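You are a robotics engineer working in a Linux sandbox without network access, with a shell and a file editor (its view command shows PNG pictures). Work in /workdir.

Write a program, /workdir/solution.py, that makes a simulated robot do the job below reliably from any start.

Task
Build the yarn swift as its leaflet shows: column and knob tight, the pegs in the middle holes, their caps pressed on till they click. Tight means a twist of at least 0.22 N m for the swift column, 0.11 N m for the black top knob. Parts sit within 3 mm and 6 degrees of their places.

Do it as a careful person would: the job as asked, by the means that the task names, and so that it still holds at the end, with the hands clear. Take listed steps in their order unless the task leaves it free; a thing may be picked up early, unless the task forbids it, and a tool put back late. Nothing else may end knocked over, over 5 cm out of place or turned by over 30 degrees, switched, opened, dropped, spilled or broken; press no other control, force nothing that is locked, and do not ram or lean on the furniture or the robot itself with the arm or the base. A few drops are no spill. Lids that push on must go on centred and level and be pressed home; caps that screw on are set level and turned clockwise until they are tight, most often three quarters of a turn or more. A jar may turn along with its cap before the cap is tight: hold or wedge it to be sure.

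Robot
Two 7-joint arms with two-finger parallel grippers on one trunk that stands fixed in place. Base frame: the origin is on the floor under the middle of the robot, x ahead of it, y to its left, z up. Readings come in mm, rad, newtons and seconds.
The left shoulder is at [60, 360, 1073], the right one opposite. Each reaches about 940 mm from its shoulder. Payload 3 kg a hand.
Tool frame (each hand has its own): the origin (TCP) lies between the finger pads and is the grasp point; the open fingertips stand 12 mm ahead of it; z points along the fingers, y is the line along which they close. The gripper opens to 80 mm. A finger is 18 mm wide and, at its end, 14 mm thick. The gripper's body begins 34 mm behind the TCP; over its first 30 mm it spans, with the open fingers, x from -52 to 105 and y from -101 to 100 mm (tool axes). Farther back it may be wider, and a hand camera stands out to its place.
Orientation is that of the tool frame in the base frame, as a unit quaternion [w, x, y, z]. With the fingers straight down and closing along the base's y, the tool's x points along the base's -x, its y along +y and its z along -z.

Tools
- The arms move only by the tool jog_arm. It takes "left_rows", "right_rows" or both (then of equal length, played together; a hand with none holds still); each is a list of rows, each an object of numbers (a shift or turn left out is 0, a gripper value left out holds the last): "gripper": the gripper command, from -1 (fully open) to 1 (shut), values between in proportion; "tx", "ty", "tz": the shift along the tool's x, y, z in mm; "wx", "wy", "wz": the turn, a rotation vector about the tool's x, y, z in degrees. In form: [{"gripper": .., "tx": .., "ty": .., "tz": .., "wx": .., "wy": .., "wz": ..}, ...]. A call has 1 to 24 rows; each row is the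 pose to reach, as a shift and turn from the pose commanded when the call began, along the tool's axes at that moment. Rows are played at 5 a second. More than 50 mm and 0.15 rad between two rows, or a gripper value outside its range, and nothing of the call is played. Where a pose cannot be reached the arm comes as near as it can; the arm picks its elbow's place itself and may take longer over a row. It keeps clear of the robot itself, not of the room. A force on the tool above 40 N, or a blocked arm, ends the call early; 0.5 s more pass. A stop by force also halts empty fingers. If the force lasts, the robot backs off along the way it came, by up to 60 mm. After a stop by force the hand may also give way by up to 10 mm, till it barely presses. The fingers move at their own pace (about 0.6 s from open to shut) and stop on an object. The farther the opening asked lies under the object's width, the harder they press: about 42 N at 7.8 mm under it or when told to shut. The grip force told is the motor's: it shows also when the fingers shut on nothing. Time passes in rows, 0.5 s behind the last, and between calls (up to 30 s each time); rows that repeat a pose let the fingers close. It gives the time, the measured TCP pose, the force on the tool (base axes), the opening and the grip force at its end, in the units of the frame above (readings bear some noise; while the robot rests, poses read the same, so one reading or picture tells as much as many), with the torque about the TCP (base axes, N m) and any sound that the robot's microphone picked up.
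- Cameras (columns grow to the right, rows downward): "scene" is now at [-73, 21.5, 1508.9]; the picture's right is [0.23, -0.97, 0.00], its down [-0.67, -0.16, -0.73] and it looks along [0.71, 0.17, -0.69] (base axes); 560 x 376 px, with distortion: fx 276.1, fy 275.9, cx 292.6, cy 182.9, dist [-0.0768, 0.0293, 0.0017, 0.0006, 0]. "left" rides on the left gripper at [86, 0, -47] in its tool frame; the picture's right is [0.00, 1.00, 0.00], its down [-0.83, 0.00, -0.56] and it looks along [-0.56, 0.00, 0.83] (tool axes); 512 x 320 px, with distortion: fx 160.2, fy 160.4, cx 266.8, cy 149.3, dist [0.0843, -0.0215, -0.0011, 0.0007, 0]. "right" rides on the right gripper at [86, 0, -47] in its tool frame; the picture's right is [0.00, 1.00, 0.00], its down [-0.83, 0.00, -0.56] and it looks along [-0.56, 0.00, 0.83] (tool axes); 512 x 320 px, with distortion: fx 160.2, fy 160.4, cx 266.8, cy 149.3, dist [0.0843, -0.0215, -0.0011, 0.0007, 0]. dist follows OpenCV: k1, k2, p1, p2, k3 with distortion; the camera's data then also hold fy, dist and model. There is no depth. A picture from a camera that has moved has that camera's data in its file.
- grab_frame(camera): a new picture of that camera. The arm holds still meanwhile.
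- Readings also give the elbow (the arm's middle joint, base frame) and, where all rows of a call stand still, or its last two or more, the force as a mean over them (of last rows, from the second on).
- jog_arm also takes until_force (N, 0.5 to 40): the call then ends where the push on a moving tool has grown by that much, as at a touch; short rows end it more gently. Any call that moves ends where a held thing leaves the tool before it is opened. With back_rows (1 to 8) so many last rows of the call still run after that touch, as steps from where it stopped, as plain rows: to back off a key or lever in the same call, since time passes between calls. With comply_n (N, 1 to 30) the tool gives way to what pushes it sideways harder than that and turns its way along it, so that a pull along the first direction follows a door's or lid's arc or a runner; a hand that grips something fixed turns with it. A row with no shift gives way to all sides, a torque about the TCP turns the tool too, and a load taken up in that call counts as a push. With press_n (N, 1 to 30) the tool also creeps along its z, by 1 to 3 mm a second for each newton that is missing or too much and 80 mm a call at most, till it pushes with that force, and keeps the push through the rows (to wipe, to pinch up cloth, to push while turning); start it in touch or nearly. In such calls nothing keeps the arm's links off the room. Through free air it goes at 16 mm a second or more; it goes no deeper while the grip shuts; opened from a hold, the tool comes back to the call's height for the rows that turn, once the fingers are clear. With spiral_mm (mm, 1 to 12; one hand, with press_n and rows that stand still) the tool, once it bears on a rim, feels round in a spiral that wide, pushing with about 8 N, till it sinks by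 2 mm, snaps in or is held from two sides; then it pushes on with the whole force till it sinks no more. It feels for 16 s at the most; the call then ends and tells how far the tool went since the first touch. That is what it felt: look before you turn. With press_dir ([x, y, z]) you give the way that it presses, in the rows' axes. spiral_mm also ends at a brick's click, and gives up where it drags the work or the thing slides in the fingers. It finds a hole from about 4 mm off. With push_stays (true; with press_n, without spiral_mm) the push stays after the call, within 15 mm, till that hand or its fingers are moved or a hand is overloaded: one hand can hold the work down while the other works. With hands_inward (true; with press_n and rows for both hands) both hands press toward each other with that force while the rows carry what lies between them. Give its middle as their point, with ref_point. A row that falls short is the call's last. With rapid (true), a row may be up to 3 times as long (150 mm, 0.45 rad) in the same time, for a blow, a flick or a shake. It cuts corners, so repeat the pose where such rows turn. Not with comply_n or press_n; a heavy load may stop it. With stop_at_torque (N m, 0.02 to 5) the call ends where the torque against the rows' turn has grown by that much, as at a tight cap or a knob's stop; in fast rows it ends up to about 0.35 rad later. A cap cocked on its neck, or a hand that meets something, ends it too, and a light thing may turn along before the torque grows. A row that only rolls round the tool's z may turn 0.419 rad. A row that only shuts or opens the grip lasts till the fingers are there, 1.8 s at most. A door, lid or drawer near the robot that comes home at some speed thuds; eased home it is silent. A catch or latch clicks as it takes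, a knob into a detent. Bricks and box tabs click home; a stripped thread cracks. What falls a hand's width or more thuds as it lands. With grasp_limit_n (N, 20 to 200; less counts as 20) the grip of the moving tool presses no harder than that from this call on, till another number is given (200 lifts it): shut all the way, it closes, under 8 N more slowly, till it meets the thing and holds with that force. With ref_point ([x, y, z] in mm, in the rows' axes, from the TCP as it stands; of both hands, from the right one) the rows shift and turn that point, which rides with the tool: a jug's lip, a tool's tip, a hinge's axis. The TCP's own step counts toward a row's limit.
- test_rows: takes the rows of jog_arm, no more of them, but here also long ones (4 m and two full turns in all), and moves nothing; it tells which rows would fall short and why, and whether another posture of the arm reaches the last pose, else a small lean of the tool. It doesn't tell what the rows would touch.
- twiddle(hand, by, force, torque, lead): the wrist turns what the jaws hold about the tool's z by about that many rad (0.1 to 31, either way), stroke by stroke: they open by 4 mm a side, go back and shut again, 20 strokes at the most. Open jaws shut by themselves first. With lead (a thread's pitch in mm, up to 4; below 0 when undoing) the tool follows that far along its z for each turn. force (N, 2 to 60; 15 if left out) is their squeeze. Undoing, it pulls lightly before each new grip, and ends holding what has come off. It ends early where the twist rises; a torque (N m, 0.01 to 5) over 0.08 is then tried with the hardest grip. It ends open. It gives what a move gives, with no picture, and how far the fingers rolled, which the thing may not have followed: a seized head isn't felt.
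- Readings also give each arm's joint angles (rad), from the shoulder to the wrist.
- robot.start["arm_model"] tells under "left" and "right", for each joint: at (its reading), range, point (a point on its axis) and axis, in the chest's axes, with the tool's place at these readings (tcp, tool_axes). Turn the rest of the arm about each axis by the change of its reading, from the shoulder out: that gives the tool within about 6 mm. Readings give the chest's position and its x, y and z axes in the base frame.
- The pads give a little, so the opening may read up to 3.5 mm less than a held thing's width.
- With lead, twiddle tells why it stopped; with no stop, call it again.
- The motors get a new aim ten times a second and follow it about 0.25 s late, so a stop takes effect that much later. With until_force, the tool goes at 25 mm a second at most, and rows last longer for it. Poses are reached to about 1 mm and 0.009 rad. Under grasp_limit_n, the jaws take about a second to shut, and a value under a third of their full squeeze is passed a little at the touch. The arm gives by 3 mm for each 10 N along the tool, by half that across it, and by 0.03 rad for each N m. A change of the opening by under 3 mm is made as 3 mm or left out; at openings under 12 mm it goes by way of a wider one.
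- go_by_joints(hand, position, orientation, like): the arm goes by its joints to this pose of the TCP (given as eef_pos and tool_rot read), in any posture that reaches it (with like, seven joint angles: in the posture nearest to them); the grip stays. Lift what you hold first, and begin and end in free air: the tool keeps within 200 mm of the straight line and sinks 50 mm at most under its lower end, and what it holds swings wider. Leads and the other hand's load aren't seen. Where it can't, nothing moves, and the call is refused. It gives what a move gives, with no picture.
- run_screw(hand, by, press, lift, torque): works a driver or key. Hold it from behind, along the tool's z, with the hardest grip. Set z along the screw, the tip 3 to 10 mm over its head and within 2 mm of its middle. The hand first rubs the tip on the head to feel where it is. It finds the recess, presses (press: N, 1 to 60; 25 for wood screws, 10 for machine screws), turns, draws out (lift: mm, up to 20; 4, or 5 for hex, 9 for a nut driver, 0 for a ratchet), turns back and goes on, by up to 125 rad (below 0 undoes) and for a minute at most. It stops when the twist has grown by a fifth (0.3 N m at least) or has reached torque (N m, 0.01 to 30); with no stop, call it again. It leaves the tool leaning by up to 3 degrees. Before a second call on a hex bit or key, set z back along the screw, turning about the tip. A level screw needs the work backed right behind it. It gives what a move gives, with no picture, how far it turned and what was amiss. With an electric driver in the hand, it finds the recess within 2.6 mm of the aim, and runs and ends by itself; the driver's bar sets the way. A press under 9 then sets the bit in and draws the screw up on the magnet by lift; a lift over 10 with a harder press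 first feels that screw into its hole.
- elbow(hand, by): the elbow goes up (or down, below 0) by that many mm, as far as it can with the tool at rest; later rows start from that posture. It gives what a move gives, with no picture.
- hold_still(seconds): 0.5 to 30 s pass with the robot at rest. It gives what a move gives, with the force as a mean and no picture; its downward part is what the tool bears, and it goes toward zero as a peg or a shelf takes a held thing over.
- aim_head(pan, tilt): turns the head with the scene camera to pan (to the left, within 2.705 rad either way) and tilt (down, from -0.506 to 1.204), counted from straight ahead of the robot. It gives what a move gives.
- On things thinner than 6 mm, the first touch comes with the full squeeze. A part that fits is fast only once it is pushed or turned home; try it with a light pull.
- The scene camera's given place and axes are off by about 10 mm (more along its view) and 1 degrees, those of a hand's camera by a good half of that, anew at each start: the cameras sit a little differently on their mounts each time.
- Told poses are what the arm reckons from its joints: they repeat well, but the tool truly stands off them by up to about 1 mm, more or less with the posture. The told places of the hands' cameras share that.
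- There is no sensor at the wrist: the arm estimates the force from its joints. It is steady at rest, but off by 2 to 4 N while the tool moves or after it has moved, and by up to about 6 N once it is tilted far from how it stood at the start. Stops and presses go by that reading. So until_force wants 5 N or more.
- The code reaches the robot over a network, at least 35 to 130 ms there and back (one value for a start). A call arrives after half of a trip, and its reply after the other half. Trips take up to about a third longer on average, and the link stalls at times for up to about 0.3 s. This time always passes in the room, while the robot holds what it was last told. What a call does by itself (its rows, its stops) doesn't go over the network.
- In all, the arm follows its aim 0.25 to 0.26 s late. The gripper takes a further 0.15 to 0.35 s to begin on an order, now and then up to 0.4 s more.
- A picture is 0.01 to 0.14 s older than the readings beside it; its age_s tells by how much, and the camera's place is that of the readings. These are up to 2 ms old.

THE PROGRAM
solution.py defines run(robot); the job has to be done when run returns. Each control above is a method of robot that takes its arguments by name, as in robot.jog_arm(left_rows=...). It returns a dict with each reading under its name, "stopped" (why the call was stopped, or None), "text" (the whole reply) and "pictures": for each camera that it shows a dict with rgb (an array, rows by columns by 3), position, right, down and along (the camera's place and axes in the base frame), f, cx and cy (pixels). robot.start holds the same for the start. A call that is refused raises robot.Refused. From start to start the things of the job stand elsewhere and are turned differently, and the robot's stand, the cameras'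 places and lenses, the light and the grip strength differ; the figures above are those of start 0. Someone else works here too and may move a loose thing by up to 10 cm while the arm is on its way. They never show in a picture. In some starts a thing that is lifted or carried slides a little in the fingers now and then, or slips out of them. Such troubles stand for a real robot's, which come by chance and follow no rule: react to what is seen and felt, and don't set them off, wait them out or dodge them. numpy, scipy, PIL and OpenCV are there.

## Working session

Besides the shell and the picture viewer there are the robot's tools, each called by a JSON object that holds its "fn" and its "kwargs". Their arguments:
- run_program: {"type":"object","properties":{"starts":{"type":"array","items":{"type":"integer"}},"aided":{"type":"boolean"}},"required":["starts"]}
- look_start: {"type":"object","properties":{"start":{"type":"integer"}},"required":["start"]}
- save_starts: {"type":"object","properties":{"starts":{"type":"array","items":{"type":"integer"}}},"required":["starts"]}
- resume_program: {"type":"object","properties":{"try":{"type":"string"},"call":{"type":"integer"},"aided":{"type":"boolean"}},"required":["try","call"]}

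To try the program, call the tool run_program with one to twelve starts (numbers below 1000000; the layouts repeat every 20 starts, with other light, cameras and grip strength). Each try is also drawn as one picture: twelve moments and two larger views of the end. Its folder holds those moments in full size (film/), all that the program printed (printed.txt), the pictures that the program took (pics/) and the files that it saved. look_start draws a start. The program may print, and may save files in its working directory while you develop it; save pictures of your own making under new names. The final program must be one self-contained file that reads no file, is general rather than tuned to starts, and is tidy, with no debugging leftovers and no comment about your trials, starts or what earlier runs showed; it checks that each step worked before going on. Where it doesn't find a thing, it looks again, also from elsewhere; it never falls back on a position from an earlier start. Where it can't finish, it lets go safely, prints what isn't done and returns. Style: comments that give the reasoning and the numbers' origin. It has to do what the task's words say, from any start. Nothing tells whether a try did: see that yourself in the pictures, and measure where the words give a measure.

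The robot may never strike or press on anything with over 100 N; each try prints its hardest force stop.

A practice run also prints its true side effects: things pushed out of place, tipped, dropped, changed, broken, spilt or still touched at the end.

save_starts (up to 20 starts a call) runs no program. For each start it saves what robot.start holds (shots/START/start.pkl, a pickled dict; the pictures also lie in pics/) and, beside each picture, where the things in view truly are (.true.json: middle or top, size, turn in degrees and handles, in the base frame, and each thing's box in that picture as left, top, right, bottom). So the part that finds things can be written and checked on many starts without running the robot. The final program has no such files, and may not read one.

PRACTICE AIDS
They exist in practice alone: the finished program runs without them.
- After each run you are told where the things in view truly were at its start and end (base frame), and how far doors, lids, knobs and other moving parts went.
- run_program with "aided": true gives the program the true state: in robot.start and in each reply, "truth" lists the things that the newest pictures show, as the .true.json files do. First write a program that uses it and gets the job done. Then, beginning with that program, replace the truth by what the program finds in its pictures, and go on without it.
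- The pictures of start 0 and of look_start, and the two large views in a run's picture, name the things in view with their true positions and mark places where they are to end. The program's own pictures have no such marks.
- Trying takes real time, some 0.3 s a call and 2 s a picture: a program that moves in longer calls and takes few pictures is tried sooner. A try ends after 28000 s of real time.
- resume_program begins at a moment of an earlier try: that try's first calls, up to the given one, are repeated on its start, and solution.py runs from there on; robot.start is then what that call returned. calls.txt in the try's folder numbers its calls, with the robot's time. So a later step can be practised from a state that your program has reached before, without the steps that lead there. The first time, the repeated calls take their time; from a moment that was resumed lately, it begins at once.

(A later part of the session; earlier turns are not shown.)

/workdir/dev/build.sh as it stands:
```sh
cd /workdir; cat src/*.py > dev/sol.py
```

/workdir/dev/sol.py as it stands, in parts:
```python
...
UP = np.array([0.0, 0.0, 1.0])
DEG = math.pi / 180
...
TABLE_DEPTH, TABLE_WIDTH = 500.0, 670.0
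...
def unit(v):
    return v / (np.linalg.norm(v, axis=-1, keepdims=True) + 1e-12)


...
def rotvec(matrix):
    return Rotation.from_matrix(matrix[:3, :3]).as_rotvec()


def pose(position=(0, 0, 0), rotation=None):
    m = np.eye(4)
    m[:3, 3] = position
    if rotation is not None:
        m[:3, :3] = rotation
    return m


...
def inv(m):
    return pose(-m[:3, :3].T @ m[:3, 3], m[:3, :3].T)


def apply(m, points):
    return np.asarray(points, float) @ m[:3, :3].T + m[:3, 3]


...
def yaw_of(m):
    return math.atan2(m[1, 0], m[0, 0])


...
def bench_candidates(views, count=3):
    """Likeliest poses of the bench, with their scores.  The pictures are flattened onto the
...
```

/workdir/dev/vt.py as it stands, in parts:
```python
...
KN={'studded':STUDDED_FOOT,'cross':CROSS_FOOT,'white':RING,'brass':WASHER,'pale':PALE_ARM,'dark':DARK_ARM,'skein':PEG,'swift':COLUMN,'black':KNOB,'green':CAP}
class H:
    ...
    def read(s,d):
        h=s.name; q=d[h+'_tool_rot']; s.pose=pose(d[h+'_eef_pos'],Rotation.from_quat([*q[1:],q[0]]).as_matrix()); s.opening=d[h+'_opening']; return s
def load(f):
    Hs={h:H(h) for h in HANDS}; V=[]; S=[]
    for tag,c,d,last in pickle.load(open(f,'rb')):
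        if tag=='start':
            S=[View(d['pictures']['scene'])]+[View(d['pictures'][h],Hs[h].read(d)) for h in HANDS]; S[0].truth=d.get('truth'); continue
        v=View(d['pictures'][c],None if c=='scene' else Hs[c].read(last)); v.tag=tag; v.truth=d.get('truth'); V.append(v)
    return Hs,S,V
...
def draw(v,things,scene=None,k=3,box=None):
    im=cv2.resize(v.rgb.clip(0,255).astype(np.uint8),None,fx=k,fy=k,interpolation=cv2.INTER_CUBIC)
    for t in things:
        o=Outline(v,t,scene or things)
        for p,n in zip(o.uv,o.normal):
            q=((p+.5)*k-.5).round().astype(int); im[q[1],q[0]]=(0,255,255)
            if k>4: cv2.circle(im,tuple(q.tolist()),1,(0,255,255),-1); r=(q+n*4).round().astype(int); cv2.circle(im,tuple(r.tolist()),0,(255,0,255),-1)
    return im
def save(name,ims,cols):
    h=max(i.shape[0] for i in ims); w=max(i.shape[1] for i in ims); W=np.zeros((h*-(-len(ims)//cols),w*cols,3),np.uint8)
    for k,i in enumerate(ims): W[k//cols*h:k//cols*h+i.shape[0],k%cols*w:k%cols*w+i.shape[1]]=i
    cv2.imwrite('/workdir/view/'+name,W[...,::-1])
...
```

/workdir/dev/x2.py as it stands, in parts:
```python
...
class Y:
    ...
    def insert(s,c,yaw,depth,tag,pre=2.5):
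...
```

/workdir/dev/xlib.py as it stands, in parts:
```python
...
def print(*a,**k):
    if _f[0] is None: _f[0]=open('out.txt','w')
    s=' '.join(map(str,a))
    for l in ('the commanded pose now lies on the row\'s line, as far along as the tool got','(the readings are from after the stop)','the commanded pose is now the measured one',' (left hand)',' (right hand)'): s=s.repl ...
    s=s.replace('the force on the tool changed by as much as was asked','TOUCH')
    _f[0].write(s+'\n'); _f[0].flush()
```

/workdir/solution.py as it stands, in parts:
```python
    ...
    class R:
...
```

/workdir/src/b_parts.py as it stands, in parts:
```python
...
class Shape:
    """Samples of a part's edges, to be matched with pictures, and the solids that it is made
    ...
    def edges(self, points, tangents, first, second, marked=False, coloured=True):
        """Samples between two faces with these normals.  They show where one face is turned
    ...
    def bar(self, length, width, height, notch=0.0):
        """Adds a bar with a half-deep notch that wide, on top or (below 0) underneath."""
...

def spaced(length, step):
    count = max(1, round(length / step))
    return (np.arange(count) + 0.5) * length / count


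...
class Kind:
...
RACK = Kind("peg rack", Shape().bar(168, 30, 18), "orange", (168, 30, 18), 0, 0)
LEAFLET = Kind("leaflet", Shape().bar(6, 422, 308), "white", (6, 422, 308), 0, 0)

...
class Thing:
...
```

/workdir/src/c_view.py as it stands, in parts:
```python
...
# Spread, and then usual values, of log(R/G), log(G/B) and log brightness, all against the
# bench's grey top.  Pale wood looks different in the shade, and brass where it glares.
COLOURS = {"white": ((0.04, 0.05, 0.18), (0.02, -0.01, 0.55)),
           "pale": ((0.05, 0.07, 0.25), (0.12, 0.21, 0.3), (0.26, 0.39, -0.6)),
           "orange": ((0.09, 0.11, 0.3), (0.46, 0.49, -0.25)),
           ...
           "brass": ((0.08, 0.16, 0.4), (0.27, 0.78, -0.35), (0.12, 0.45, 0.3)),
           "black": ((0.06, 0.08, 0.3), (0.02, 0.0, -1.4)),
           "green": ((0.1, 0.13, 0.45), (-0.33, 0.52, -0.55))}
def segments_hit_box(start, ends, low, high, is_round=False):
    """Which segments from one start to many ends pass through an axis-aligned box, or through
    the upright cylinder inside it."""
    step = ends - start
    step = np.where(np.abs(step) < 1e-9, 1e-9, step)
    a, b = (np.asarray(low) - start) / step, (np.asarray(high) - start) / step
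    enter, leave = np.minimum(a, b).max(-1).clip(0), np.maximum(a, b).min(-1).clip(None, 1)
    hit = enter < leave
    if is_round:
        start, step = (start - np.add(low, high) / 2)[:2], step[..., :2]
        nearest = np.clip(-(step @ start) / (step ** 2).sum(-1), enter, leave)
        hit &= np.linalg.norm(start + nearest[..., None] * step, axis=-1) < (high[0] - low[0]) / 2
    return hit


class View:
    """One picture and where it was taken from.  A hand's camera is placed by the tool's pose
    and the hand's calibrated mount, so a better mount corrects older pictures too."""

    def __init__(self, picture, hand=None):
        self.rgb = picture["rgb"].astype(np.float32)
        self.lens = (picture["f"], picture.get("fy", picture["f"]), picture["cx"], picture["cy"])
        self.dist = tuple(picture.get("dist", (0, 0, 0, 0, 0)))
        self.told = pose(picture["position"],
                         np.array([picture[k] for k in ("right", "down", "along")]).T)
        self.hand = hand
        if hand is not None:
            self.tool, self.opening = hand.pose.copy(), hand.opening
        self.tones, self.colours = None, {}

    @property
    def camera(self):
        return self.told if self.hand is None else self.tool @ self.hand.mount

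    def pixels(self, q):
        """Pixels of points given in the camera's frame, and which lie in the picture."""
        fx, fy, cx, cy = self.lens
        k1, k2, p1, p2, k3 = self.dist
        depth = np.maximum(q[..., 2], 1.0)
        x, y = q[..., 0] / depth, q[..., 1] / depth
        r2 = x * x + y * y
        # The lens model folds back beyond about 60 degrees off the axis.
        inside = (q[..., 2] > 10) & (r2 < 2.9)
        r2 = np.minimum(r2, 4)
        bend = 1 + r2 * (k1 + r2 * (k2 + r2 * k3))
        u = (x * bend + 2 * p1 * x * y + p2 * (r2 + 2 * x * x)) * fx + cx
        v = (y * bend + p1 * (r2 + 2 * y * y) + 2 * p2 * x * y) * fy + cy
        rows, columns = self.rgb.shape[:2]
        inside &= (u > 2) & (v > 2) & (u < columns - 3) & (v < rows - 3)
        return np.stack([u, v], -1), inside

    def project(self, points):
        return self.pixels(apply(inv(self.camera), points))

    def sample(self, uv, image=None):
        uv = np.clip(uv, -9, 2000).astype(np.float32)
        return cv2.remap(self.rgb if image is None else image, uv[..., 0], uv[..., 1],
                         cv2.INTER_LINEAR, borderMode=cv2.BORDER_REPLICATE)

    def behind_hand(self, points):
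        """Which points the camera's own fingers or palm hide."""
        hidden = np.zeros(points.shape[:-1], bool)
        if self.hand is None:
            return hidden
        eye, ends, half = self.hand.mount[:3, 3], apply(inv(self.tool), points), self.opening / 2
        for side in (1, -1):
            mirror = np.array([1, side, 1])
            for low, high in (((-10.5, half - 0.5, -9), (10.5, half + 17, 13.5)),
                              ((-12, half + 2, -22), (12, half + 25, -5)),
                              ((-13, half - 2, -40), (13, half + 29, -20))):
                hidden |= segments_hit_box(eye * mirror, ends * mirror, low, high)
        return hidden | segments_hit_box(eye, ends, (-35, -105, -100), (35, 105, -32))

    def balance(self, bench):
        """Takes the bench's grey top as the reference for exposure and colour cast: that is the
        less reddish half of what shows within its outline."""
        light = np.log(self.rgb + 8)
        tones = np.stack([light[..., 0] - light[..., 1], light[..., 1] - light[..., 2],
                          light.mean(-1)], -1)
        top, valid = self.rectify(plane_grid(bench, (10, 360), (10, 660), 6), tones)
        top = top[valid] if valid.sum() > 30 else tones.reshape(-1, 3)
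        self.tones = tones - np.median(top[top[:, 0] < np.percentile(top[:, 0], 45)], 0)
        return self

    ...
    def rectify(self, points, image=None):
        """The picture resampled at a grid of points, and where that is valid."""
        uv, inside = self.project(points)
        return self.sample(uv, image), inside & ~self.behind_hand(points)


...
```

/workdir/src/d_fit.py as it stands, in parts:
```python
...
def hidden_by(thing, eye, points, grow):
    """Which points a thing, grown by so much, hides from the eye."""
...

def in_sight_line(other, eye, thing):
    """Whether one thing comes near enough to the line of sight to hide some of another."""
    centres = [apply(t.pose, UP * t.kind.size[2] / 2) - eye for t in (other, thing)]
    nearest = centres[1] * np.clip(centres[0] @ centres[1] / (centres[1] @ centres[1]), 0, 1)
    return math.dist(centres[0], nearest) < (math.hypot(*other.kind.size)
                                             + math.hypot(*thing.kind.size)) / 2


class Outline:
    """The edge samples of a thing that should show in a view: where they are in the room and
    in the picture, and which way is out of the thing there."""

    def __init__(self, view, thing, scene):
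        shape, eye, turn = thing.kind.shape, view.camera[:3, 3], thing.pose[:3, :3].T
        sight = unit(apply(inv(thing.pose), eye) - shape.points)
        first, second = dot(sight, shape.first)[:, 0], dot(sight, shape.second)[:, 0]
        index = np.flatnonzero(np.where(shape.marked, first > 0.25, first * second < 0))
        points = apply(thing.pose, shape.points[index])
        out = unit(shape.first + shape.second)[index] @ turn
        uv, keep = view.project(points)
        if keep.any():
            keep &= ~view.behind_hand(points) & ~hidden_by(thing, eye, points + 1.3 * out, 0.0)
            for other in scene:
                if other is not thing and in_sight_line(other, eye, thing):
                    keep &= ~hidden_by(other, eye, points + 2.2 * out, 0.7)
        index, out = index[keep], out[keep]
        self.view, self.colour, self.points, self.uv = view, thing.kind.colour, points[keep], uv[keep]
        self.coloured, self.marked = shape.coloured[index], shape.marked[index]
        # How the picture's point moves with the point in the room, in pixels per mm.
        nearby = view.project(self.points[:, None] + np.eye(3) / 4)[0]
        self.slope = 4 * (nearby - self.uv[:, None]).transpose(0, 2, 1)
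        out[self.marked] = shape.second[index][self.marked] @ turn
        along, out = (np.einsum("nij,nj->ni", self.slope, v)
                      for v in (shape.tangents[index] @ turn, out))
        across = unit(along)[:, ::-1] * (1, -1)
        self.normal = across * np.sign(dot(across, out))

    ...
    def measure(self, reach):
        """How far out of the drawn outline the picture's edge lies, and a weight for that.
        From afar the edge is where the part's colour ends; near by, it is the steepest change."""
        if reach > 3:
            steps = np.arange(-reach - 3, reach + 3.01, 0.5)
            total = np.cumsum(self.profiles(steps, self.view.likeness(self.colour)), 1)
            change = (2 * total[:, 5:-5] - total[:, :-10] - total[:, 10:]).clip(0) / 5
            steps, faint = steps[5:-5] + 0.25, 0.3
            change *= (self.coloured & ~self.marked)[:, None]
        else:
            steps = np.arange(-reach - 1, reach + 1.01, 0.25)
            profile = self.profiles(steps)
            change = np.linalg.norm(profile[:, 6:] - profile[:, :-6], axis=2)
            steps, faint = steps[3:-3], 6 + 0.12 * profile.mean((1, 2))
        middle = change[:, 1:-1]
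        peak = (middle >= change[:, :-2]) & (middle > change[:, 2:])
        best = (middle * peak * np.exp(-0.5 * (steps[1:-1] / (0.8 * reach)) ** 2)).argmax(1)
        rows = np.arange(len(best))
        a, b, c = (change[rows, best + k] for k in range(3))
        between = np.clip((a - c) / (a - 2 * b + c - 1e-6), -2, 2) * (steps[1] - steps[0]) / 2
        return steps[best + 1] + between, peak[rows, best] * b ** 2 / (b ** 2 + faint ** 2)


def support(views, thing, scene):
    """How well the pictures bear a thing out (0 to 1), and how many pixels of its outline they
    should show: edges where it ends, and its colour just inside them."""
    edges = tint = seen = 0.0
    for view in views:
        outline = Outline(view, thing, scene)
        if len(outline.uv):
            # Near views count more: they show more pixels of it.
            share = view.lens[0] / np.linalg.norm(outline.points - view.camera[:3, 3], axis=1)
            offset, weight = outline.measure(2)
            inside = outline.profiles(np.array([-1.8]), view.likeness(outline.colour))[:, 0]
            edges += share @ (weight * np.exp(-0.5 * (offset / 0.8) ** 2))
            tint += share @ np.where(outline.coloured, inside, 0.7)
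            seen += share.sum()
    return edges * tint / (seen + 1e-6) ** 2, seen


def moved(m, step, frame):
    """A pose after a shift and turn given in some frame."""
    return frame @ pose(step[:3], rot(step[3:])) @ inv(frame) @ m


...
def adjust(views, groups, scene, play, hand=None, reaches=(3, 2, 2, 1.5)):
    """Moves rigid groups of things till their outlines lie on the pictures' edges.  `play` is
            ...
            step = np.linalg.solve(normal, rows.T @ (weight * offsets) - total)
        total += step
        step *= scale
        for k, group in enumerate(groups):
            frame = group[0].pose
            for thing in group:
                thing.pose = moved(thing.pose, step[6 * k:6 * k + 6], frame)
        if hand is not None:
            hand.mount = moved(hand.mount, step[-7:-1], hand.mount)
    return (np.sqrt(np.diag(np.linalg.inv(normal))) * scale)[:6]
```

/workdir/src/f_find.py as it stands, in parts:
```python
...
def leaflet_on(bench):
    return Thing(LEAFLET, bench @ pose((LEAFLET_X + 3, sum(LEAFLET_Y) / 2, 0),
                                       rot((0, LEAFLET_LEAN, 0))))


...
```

View /workdir/view/b.png

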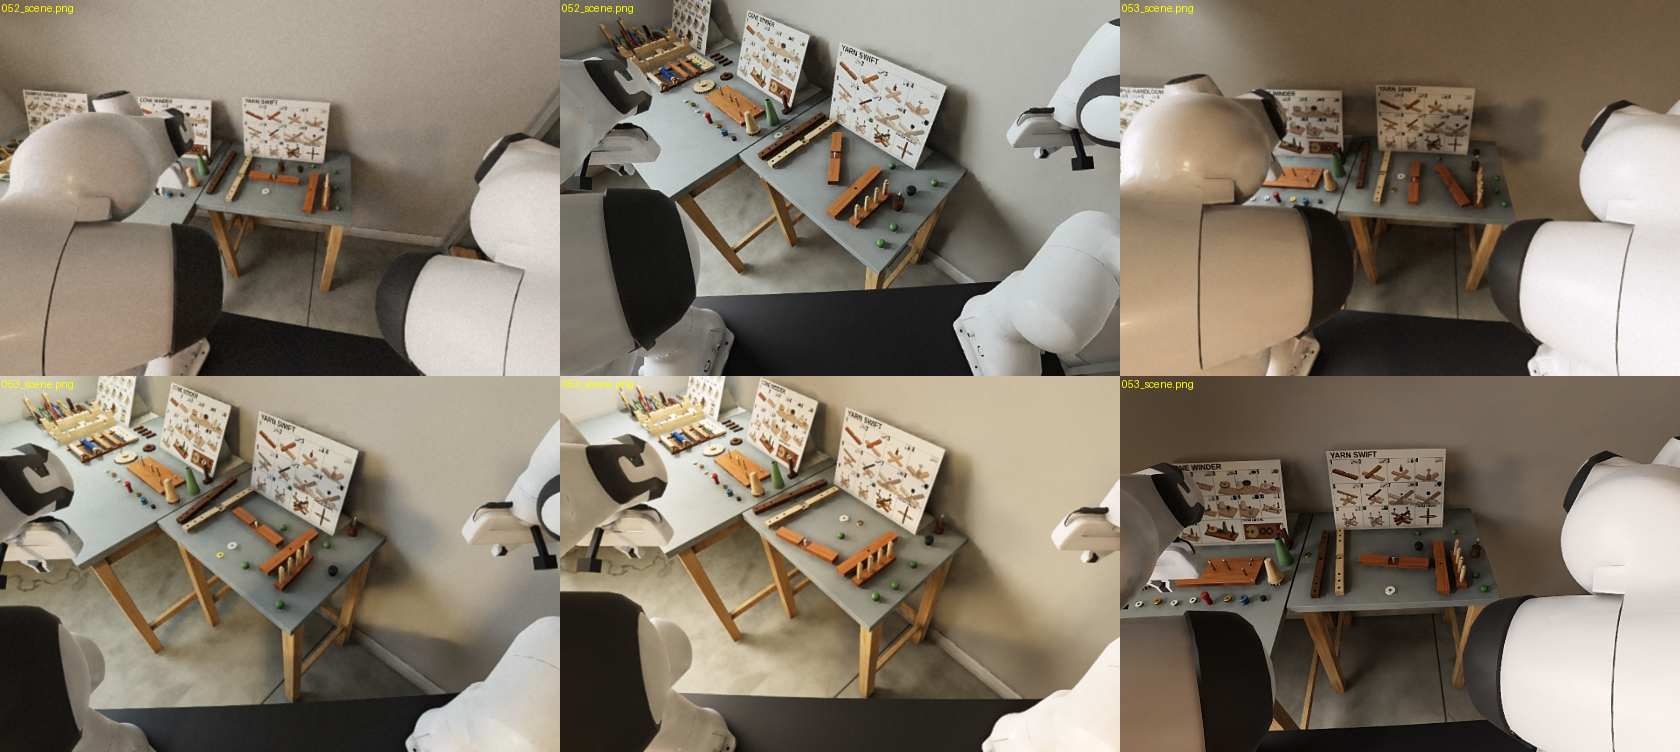

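```bash
cd /workdir && python - <<'E'
p='/workdir/src/c_view.py'; s=open(p).read()
a=s.index("class View"); b=s.index("    def balance")
s=s[:a]+'''class View:
    """One picture and where it was taken from.  A hand's camera is placed by the tool's pose
    and the hand's calibrated mount, so a better mount corrects older pictures too."""

    def __init__(self, picture, hand=None):
        self.rgb = picture["rgb"].astype(np.float32)
        self.lens = (picture["f"], picture.get("fy", picture["f"]), picture["cx"], picture["cy"])
        self.dist = tuple(picture.get("dist", (0, 0, 0, 0, 0)))
        self.hand, self.tones, self.colours = hand, None, {}
        if hand is None:
            axes = np.array([picture[k] for k in ("right", "down", "along")]).T
            self.camera, self.own = pose(picture["position"], axes), np.zeros(self.rgb.shape[:2])
        else:
            self.tool, self.opening = hand.pose.copy(), hand.opening
            self.remount()

    def remount(self):
        """Places the camera and masks the gripper's own fingers and palm."""
        self.camera, self.own = self.tool @ self.hand.mount, np.zeros(self.rgb.shape[:2], np.uint8)
        half = self.opening / 2
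        pieces = [((-22, 22), (y, y + 25), (-70, -33)) for y in range(0, 100, 25)]
        pieces += [((-10, 10), (half - 0.5, half + 16), (-8, 13)),
                   ((-11, 11), (half + 1, half + 24), (-22, -6)),
                   ((-12, 12), (half, half + 28), (-40, -20))]
        for piece, side in itertools.product(pieces, (1, -1)):
            corners = np.array(list(itertools.product(*piece))) * (1, side, 1)
            uv = self.project(apply(self.tool, corners))[0].round().astype(np.int32)
            cv2.fillConvexPoly(self.own, cv2.convexHull(uv), 1)

    def project(self, points):
        """Pixels of points in the room, and which of them the picture shows."""
        (fx, fy, cx, cy), (k1, k2, p1, p2, k3) = self.lens, self.dist
        q = (points - self.camera[:3, 3]) @ self.camera[:3, :3]
        depth = np.maximum(q[..., 2], 5.0)
        x, y = q[..., 0] / depth, q[..., 1] / depth
        # The lens model folds back beyond about 60 degrees off the axis.
        r2 = np.minimum(x * x + y * y, 2.9)
        bend = 1 + r2 * (k1 + r2 * (k2 + r2 * k3))
        u = (x * bend + 2 * p1 * x * y + p2 * (r2 + 2 * x * x)) * fx + cx
        v = (y * bend + p1 * (r2 + 2 * y * y) + 2 * p2 * x * y) * fy + cy
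        rows, columns = self.own.shape
        shown = (q[..., 2] > 10) & (r2 < 2.9) & (u > 2) & (v > 2) & (u < columns - 3) & (v < rows - 3)
        shown &= self.own[(v * shown).astype(int), (u * shown).astype(int)] == 0
        return np.stack([u, v], -1), shown

    def sample(self, uv, image=None):
        uv = np.clip(uv, -9, 2000).astype(np.float32)
        return cv2.remap(self.rgb if image is None else image, uv[..., 0], uv[..., 1],
                         cv2.INTER_LINEAR, borderMode=cv2.BORDER_REPLICATE)

'''+s[b:]
s=s.replace('''        uv, inside = self.project(points)
        return self.sample(uv, image), inside & ~self.behind_hand(points)''','''        uv, shown = self.project(points)
        return self.sample(uv, image), shown''')
s=s.replace('"black": ((0.06, 0.08, 0.3), (0.02, 0.0, -1.4))','"black": ((0.07, 0.09, 0.42), (0.02, 0.0, -1.8))')
s=s.replace('"pale": ((0.05, 0.07, 0.25), (0.12, 0.21, 0.3), (0.26, 0.39, -0.6))','"pale": ((0.06, 0.07, 0.3), (0.13, 0.22, 0.3))')
s=s.replace("Pale wood looks different in the shade, and brass where it glares.","Brass looks different where it glares.")
a=s.index("    step = ends - start"); b=s.index("    hit = enter < leave")
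s=s[:a]+'''    step = ends - start + 1e-9
    a, b = (low - start) / step, (high - start) / step
    near, far = np.minimum(a, b).T, np.maximum(a, b).T
    enter = np.maximum(np.maximum(near[0], near[1]), np.maximum(near[2], 0))
    leave = np.minimum(np.minimum(far[0], far[1]), np.minimum(far[2], 1))
'''+s[b:]
open(p,'w').write(s)

p='/workdir/src/d_fit.py'; s=open(p).read()
s=s.replace("keep &= ~view.behind_hand(points) & ~hidden_by(thing, eye, points + 1.3 * out, 0.0)","keep &= ~hidden_by(thing, eye, points + 1.3 * out, 0.0)")
s=s.replace("        if reach > 3:\n","        if reach > 3 and self.colour:\n")
s=s.replace('''            hand.mount = moved(hand.mount, step[-7:-1], hand.mount)
''','''            hand.mount = moved(hand.mount, step[-7:-1], hand.mount)
            for view in views:
                view.remount()
''')
a=s.index("def in_sight_line"); b=s.index("class Outline")
s=s[:a]+'''def may_hide(scene, eye, thing):
    """The other things that come near enough to the line of sight to hide some of a thing."""
    others = [t for t in scene if t is not thing]
    centres = np.array([t.place + t.pose[:3, 2] * t.kind.size[2] / 2 for t in [thing, *others]]) - eye
    radii = np.array([math.hypot(*t.kind.size) / 2 for t in [thing, *others]])
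    along = np.clip(centres @ centres[0] / (centres[0] @ centres[0]), 0, 1)
    near = np.linalg.norm(centres - along[:, None] * centres[0], axis=1) < radii + radii[0]
    return itertools.compress(others, near[1:])


'''+s[b:]
s=s.replace('''            for other in scene:
                if other is not thing and in_sight_line(other, eye, thing):
                    keep &= ~hidden_by(other, eye, points + 2.2 * out, 0.7)''','''            for other in may_hide(scene, eye, thing):
                keep &= ~hidden_by(other, eye, points + 2.2 * out, 0.7)''')
s=s.replace("    return edges * tint / (seen + 1e-6) ** 2, seen","    return edges * tint / (seen + 4) ** 2, seen")
open(p,'w').write(s)

p='/workdir/src/b_parts.py'; s=open(p).read()
s=s.replace('''LEAFLET = Kind("leaflet", Shape().bar(6, 422, 308), "white", (6, 422, 308), 0, 0)''','''LEAFLET = Kind("leaflet", Shape().bar(4, 422, 308), None, (4, 422, 308), 0, 0)
BENCH = Kind("bench", Shape().rim((450, 0), (0, 0), (0, TABLE_WIDTH), (450, TABLE_WIDTH)),
             None, (TABLE_DEPTH, TABLE_WIDTH, 0), 0, 0)''')
s=s.replace('''

def spaced(''','''
    def rim(self, *corners):
        """Adds the edges of a level top, clockwise from corner to corner."""
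        corners = np.insert(np.array(corners, float), 2, 0, axis=1)
        for corner, step in zip(corners, np.diff(corners, axis=0)):
            line = corner + np.outer(spaced(np.linalg.norm(step), 8), unit(step))
            self.edges(line, unit(step), UP, np.cross(UP, unit(step)), marked=True)
        return self


def spaced(''')
open(p,'w').write(s)
p='/workdir/src/f_find.py'; s=open(p).read()
s=s.replace("LEAFLET_X + 3","LEAFLET_X + 2")
open(p,'w').write(s)
E
cat > dev/t_bench.py <<'E'
from vt import *
C=pickle.load(open('corners.pkl','rb')); R=pickle.load(open('cal.pkl','rb')); K={k.name:k for k in [*KN.values(),RACK]}
f=lambda B:'(%.1f,%.1f,%.2f)'%(*B[:2,3],yaw_of(B)/DEG)
ims=[]
for s in R:
    Hs,S,V=load(f'../runs/023_start{s}/log.pkl'); T=[Thing(K[n],p) for n,p in R[s][1]]
    t0=time.time(); c=bench_candidates([V[-1]]+S[1:]); print(s,f(C[s%20]),*['%.2f '%k+f(B) for k,B in c],'|',*['%.2f '%k+f(B) for k,B in bench_candidates([V[-1]],2)],'%.1fs'%(time.time()-t0))
    G=[Thing(BENCH,c[0][1]),leaflet_on(c[0][1])]
    adjust([V[-1]],[G],G[1:],np.array([20,20,0,0,0,3*DEG]),reaches=(6,4,3,2)); print('   scene',f(G[0].pose))
    for n,h in Hs.items(): h.mount=R[s][0][n]
    for v in V[:-1]: v.remount()
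    adjust(V[:-1],[G],G[1:]+T,np.array([20,20,0,0,0,3*DEG]),reaches=(12,8,5,3,2)); print('   hands',f(G[0].pose))
    adjust(V[:-1],[[G[0]]],G[1:]+T,np.array([20,20,0,0,0,3*DEG]),reaches=(5,3,2));adjust(V[:-1],[[G[1]]],G[1:]+T,np.array([20,20,0,0,2*DEG,3*DEG]),reaches=(5,3,2))
    L=inv(G[0].pose)@G[1].pose; print('   alone',f(G[0].pose),L[:3,3],rotvec(L)/DEG)
    if s in(105,108):
        for k in (0,9):
            im=draw(V[k],G,G[1:]+T,k=1); im[V[k].own>0]=im[V[k].own>0]//2+np.array([100,0,0],np.uint8); ims.append(cv2.resize(im[::-1,::-1],None,fx=1.5,fy=1.5))
save('a.png',ims,2)
E
cd dev; bash build.sh; python t_bench.py
```

```text
100 (567.0,-126.2,0.50) 2.96 (562.0,-126.2,0.50) 1.79 (634.4,-205.0,9.50) 1.58 (472.1,-109.1,-13.00) | 2.23 (551.8,-111.3,0.50) 1.39 (622.9,-196.8,9.50) 3.5s
   scene (537.5,-106.4,-0.68)
   hands (563.6,-124.2,0.00)
   alone (563.9,-124.1,0.07) [373.35 349.6   -0.05] [-0.   13.72 -0.13]
104 (210.3,-105.8,-44.50) 3.03 (203.3,-105.9,-44.50) 2.01 (616.8,-209.7,44.00) 1.97 (510.7,356.7,-40.00) | 2.68 (194.6,-89.2,-46.00) 1.77 (920.2,-859.0,63.50) 2.7s
   scene (191.4,-92.8,-45.29)
   hands (203.9,-99.2,-44.93)
   alone (204.8,-98.9,-44.99) [371.51 349.83   0.18] [-0.01 14.3   0.03]
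105 (524.8,-326.4,2.00) 2.29 (512.6,-321.8,-1.00) 1.74 (569.0,-428.2,6.50) 1.46 (983.3,267.1,11.00) | 2.22 (503.8,-331.7,0.50) 1.37 (488.7,-743.6,57.50) 2.4s
   scene (498.7,-334.4,1.79)
   hands (511.4,-325.9,0.13)
   alone (515.6,-325.3,-0.06) [371.66 352.17  -0.97] [-0.01  6.75  0.36]
108 (319.1,-9.4,-44.50) 2.91 (351.5,-14.1,-46.00) 2.28 (944.4,-357.5,45.50) 1.80 (262.6,-38.7,-52.00) | 2.45 (354.5,-16.2,-44.50) 1.86 (947.9,-346.9,45.50) 2.6s
   scene (351.2,-15.8,-44.41)
   hands (345.2,-26.8,-44.99)
   alone (345.8,-27.7,-44.94) [371.77 349.94   0.11] [ 0.01 14.29 -0.07]
111 (358.2,-33.8,-44.50) 2.38 (351.3,-48.0,-44.50) 2.09 (707.5,-198.2,41.00) 1.87 (923.5,-393.0,45.50) | 2.49 (340.4,-38.7,-46.00) 1.59 (703.7,-201.5,41.00) 2.6s
   scene (339.8,-41.4,-44.81)
   hands (346.6,-29.2,-44.83)
   alone (347.1,-29.7,-44.86) [371.92 350.76   0.04] [-0.02 14.01 -0.08]
112 (502.7,-316.6,-1.00) 3.08 (513.7,-321.6,0.50) 1.58 (560.6,-399.0,6.50) 1.49 (618.9,209.8,8.00) | 2.43 (497.7,-316.5,-1.00) 1.40 (471.2,-204.4,-7.00) 2.3s
   scene (485.9,-315.5,-1.31)
   hands (513.8,-325.2,-0.01)
   alone (514.7,-325.0,-0.02) [371.15 349.93   0.2 ] [ 0.   13.37  0.04]
```

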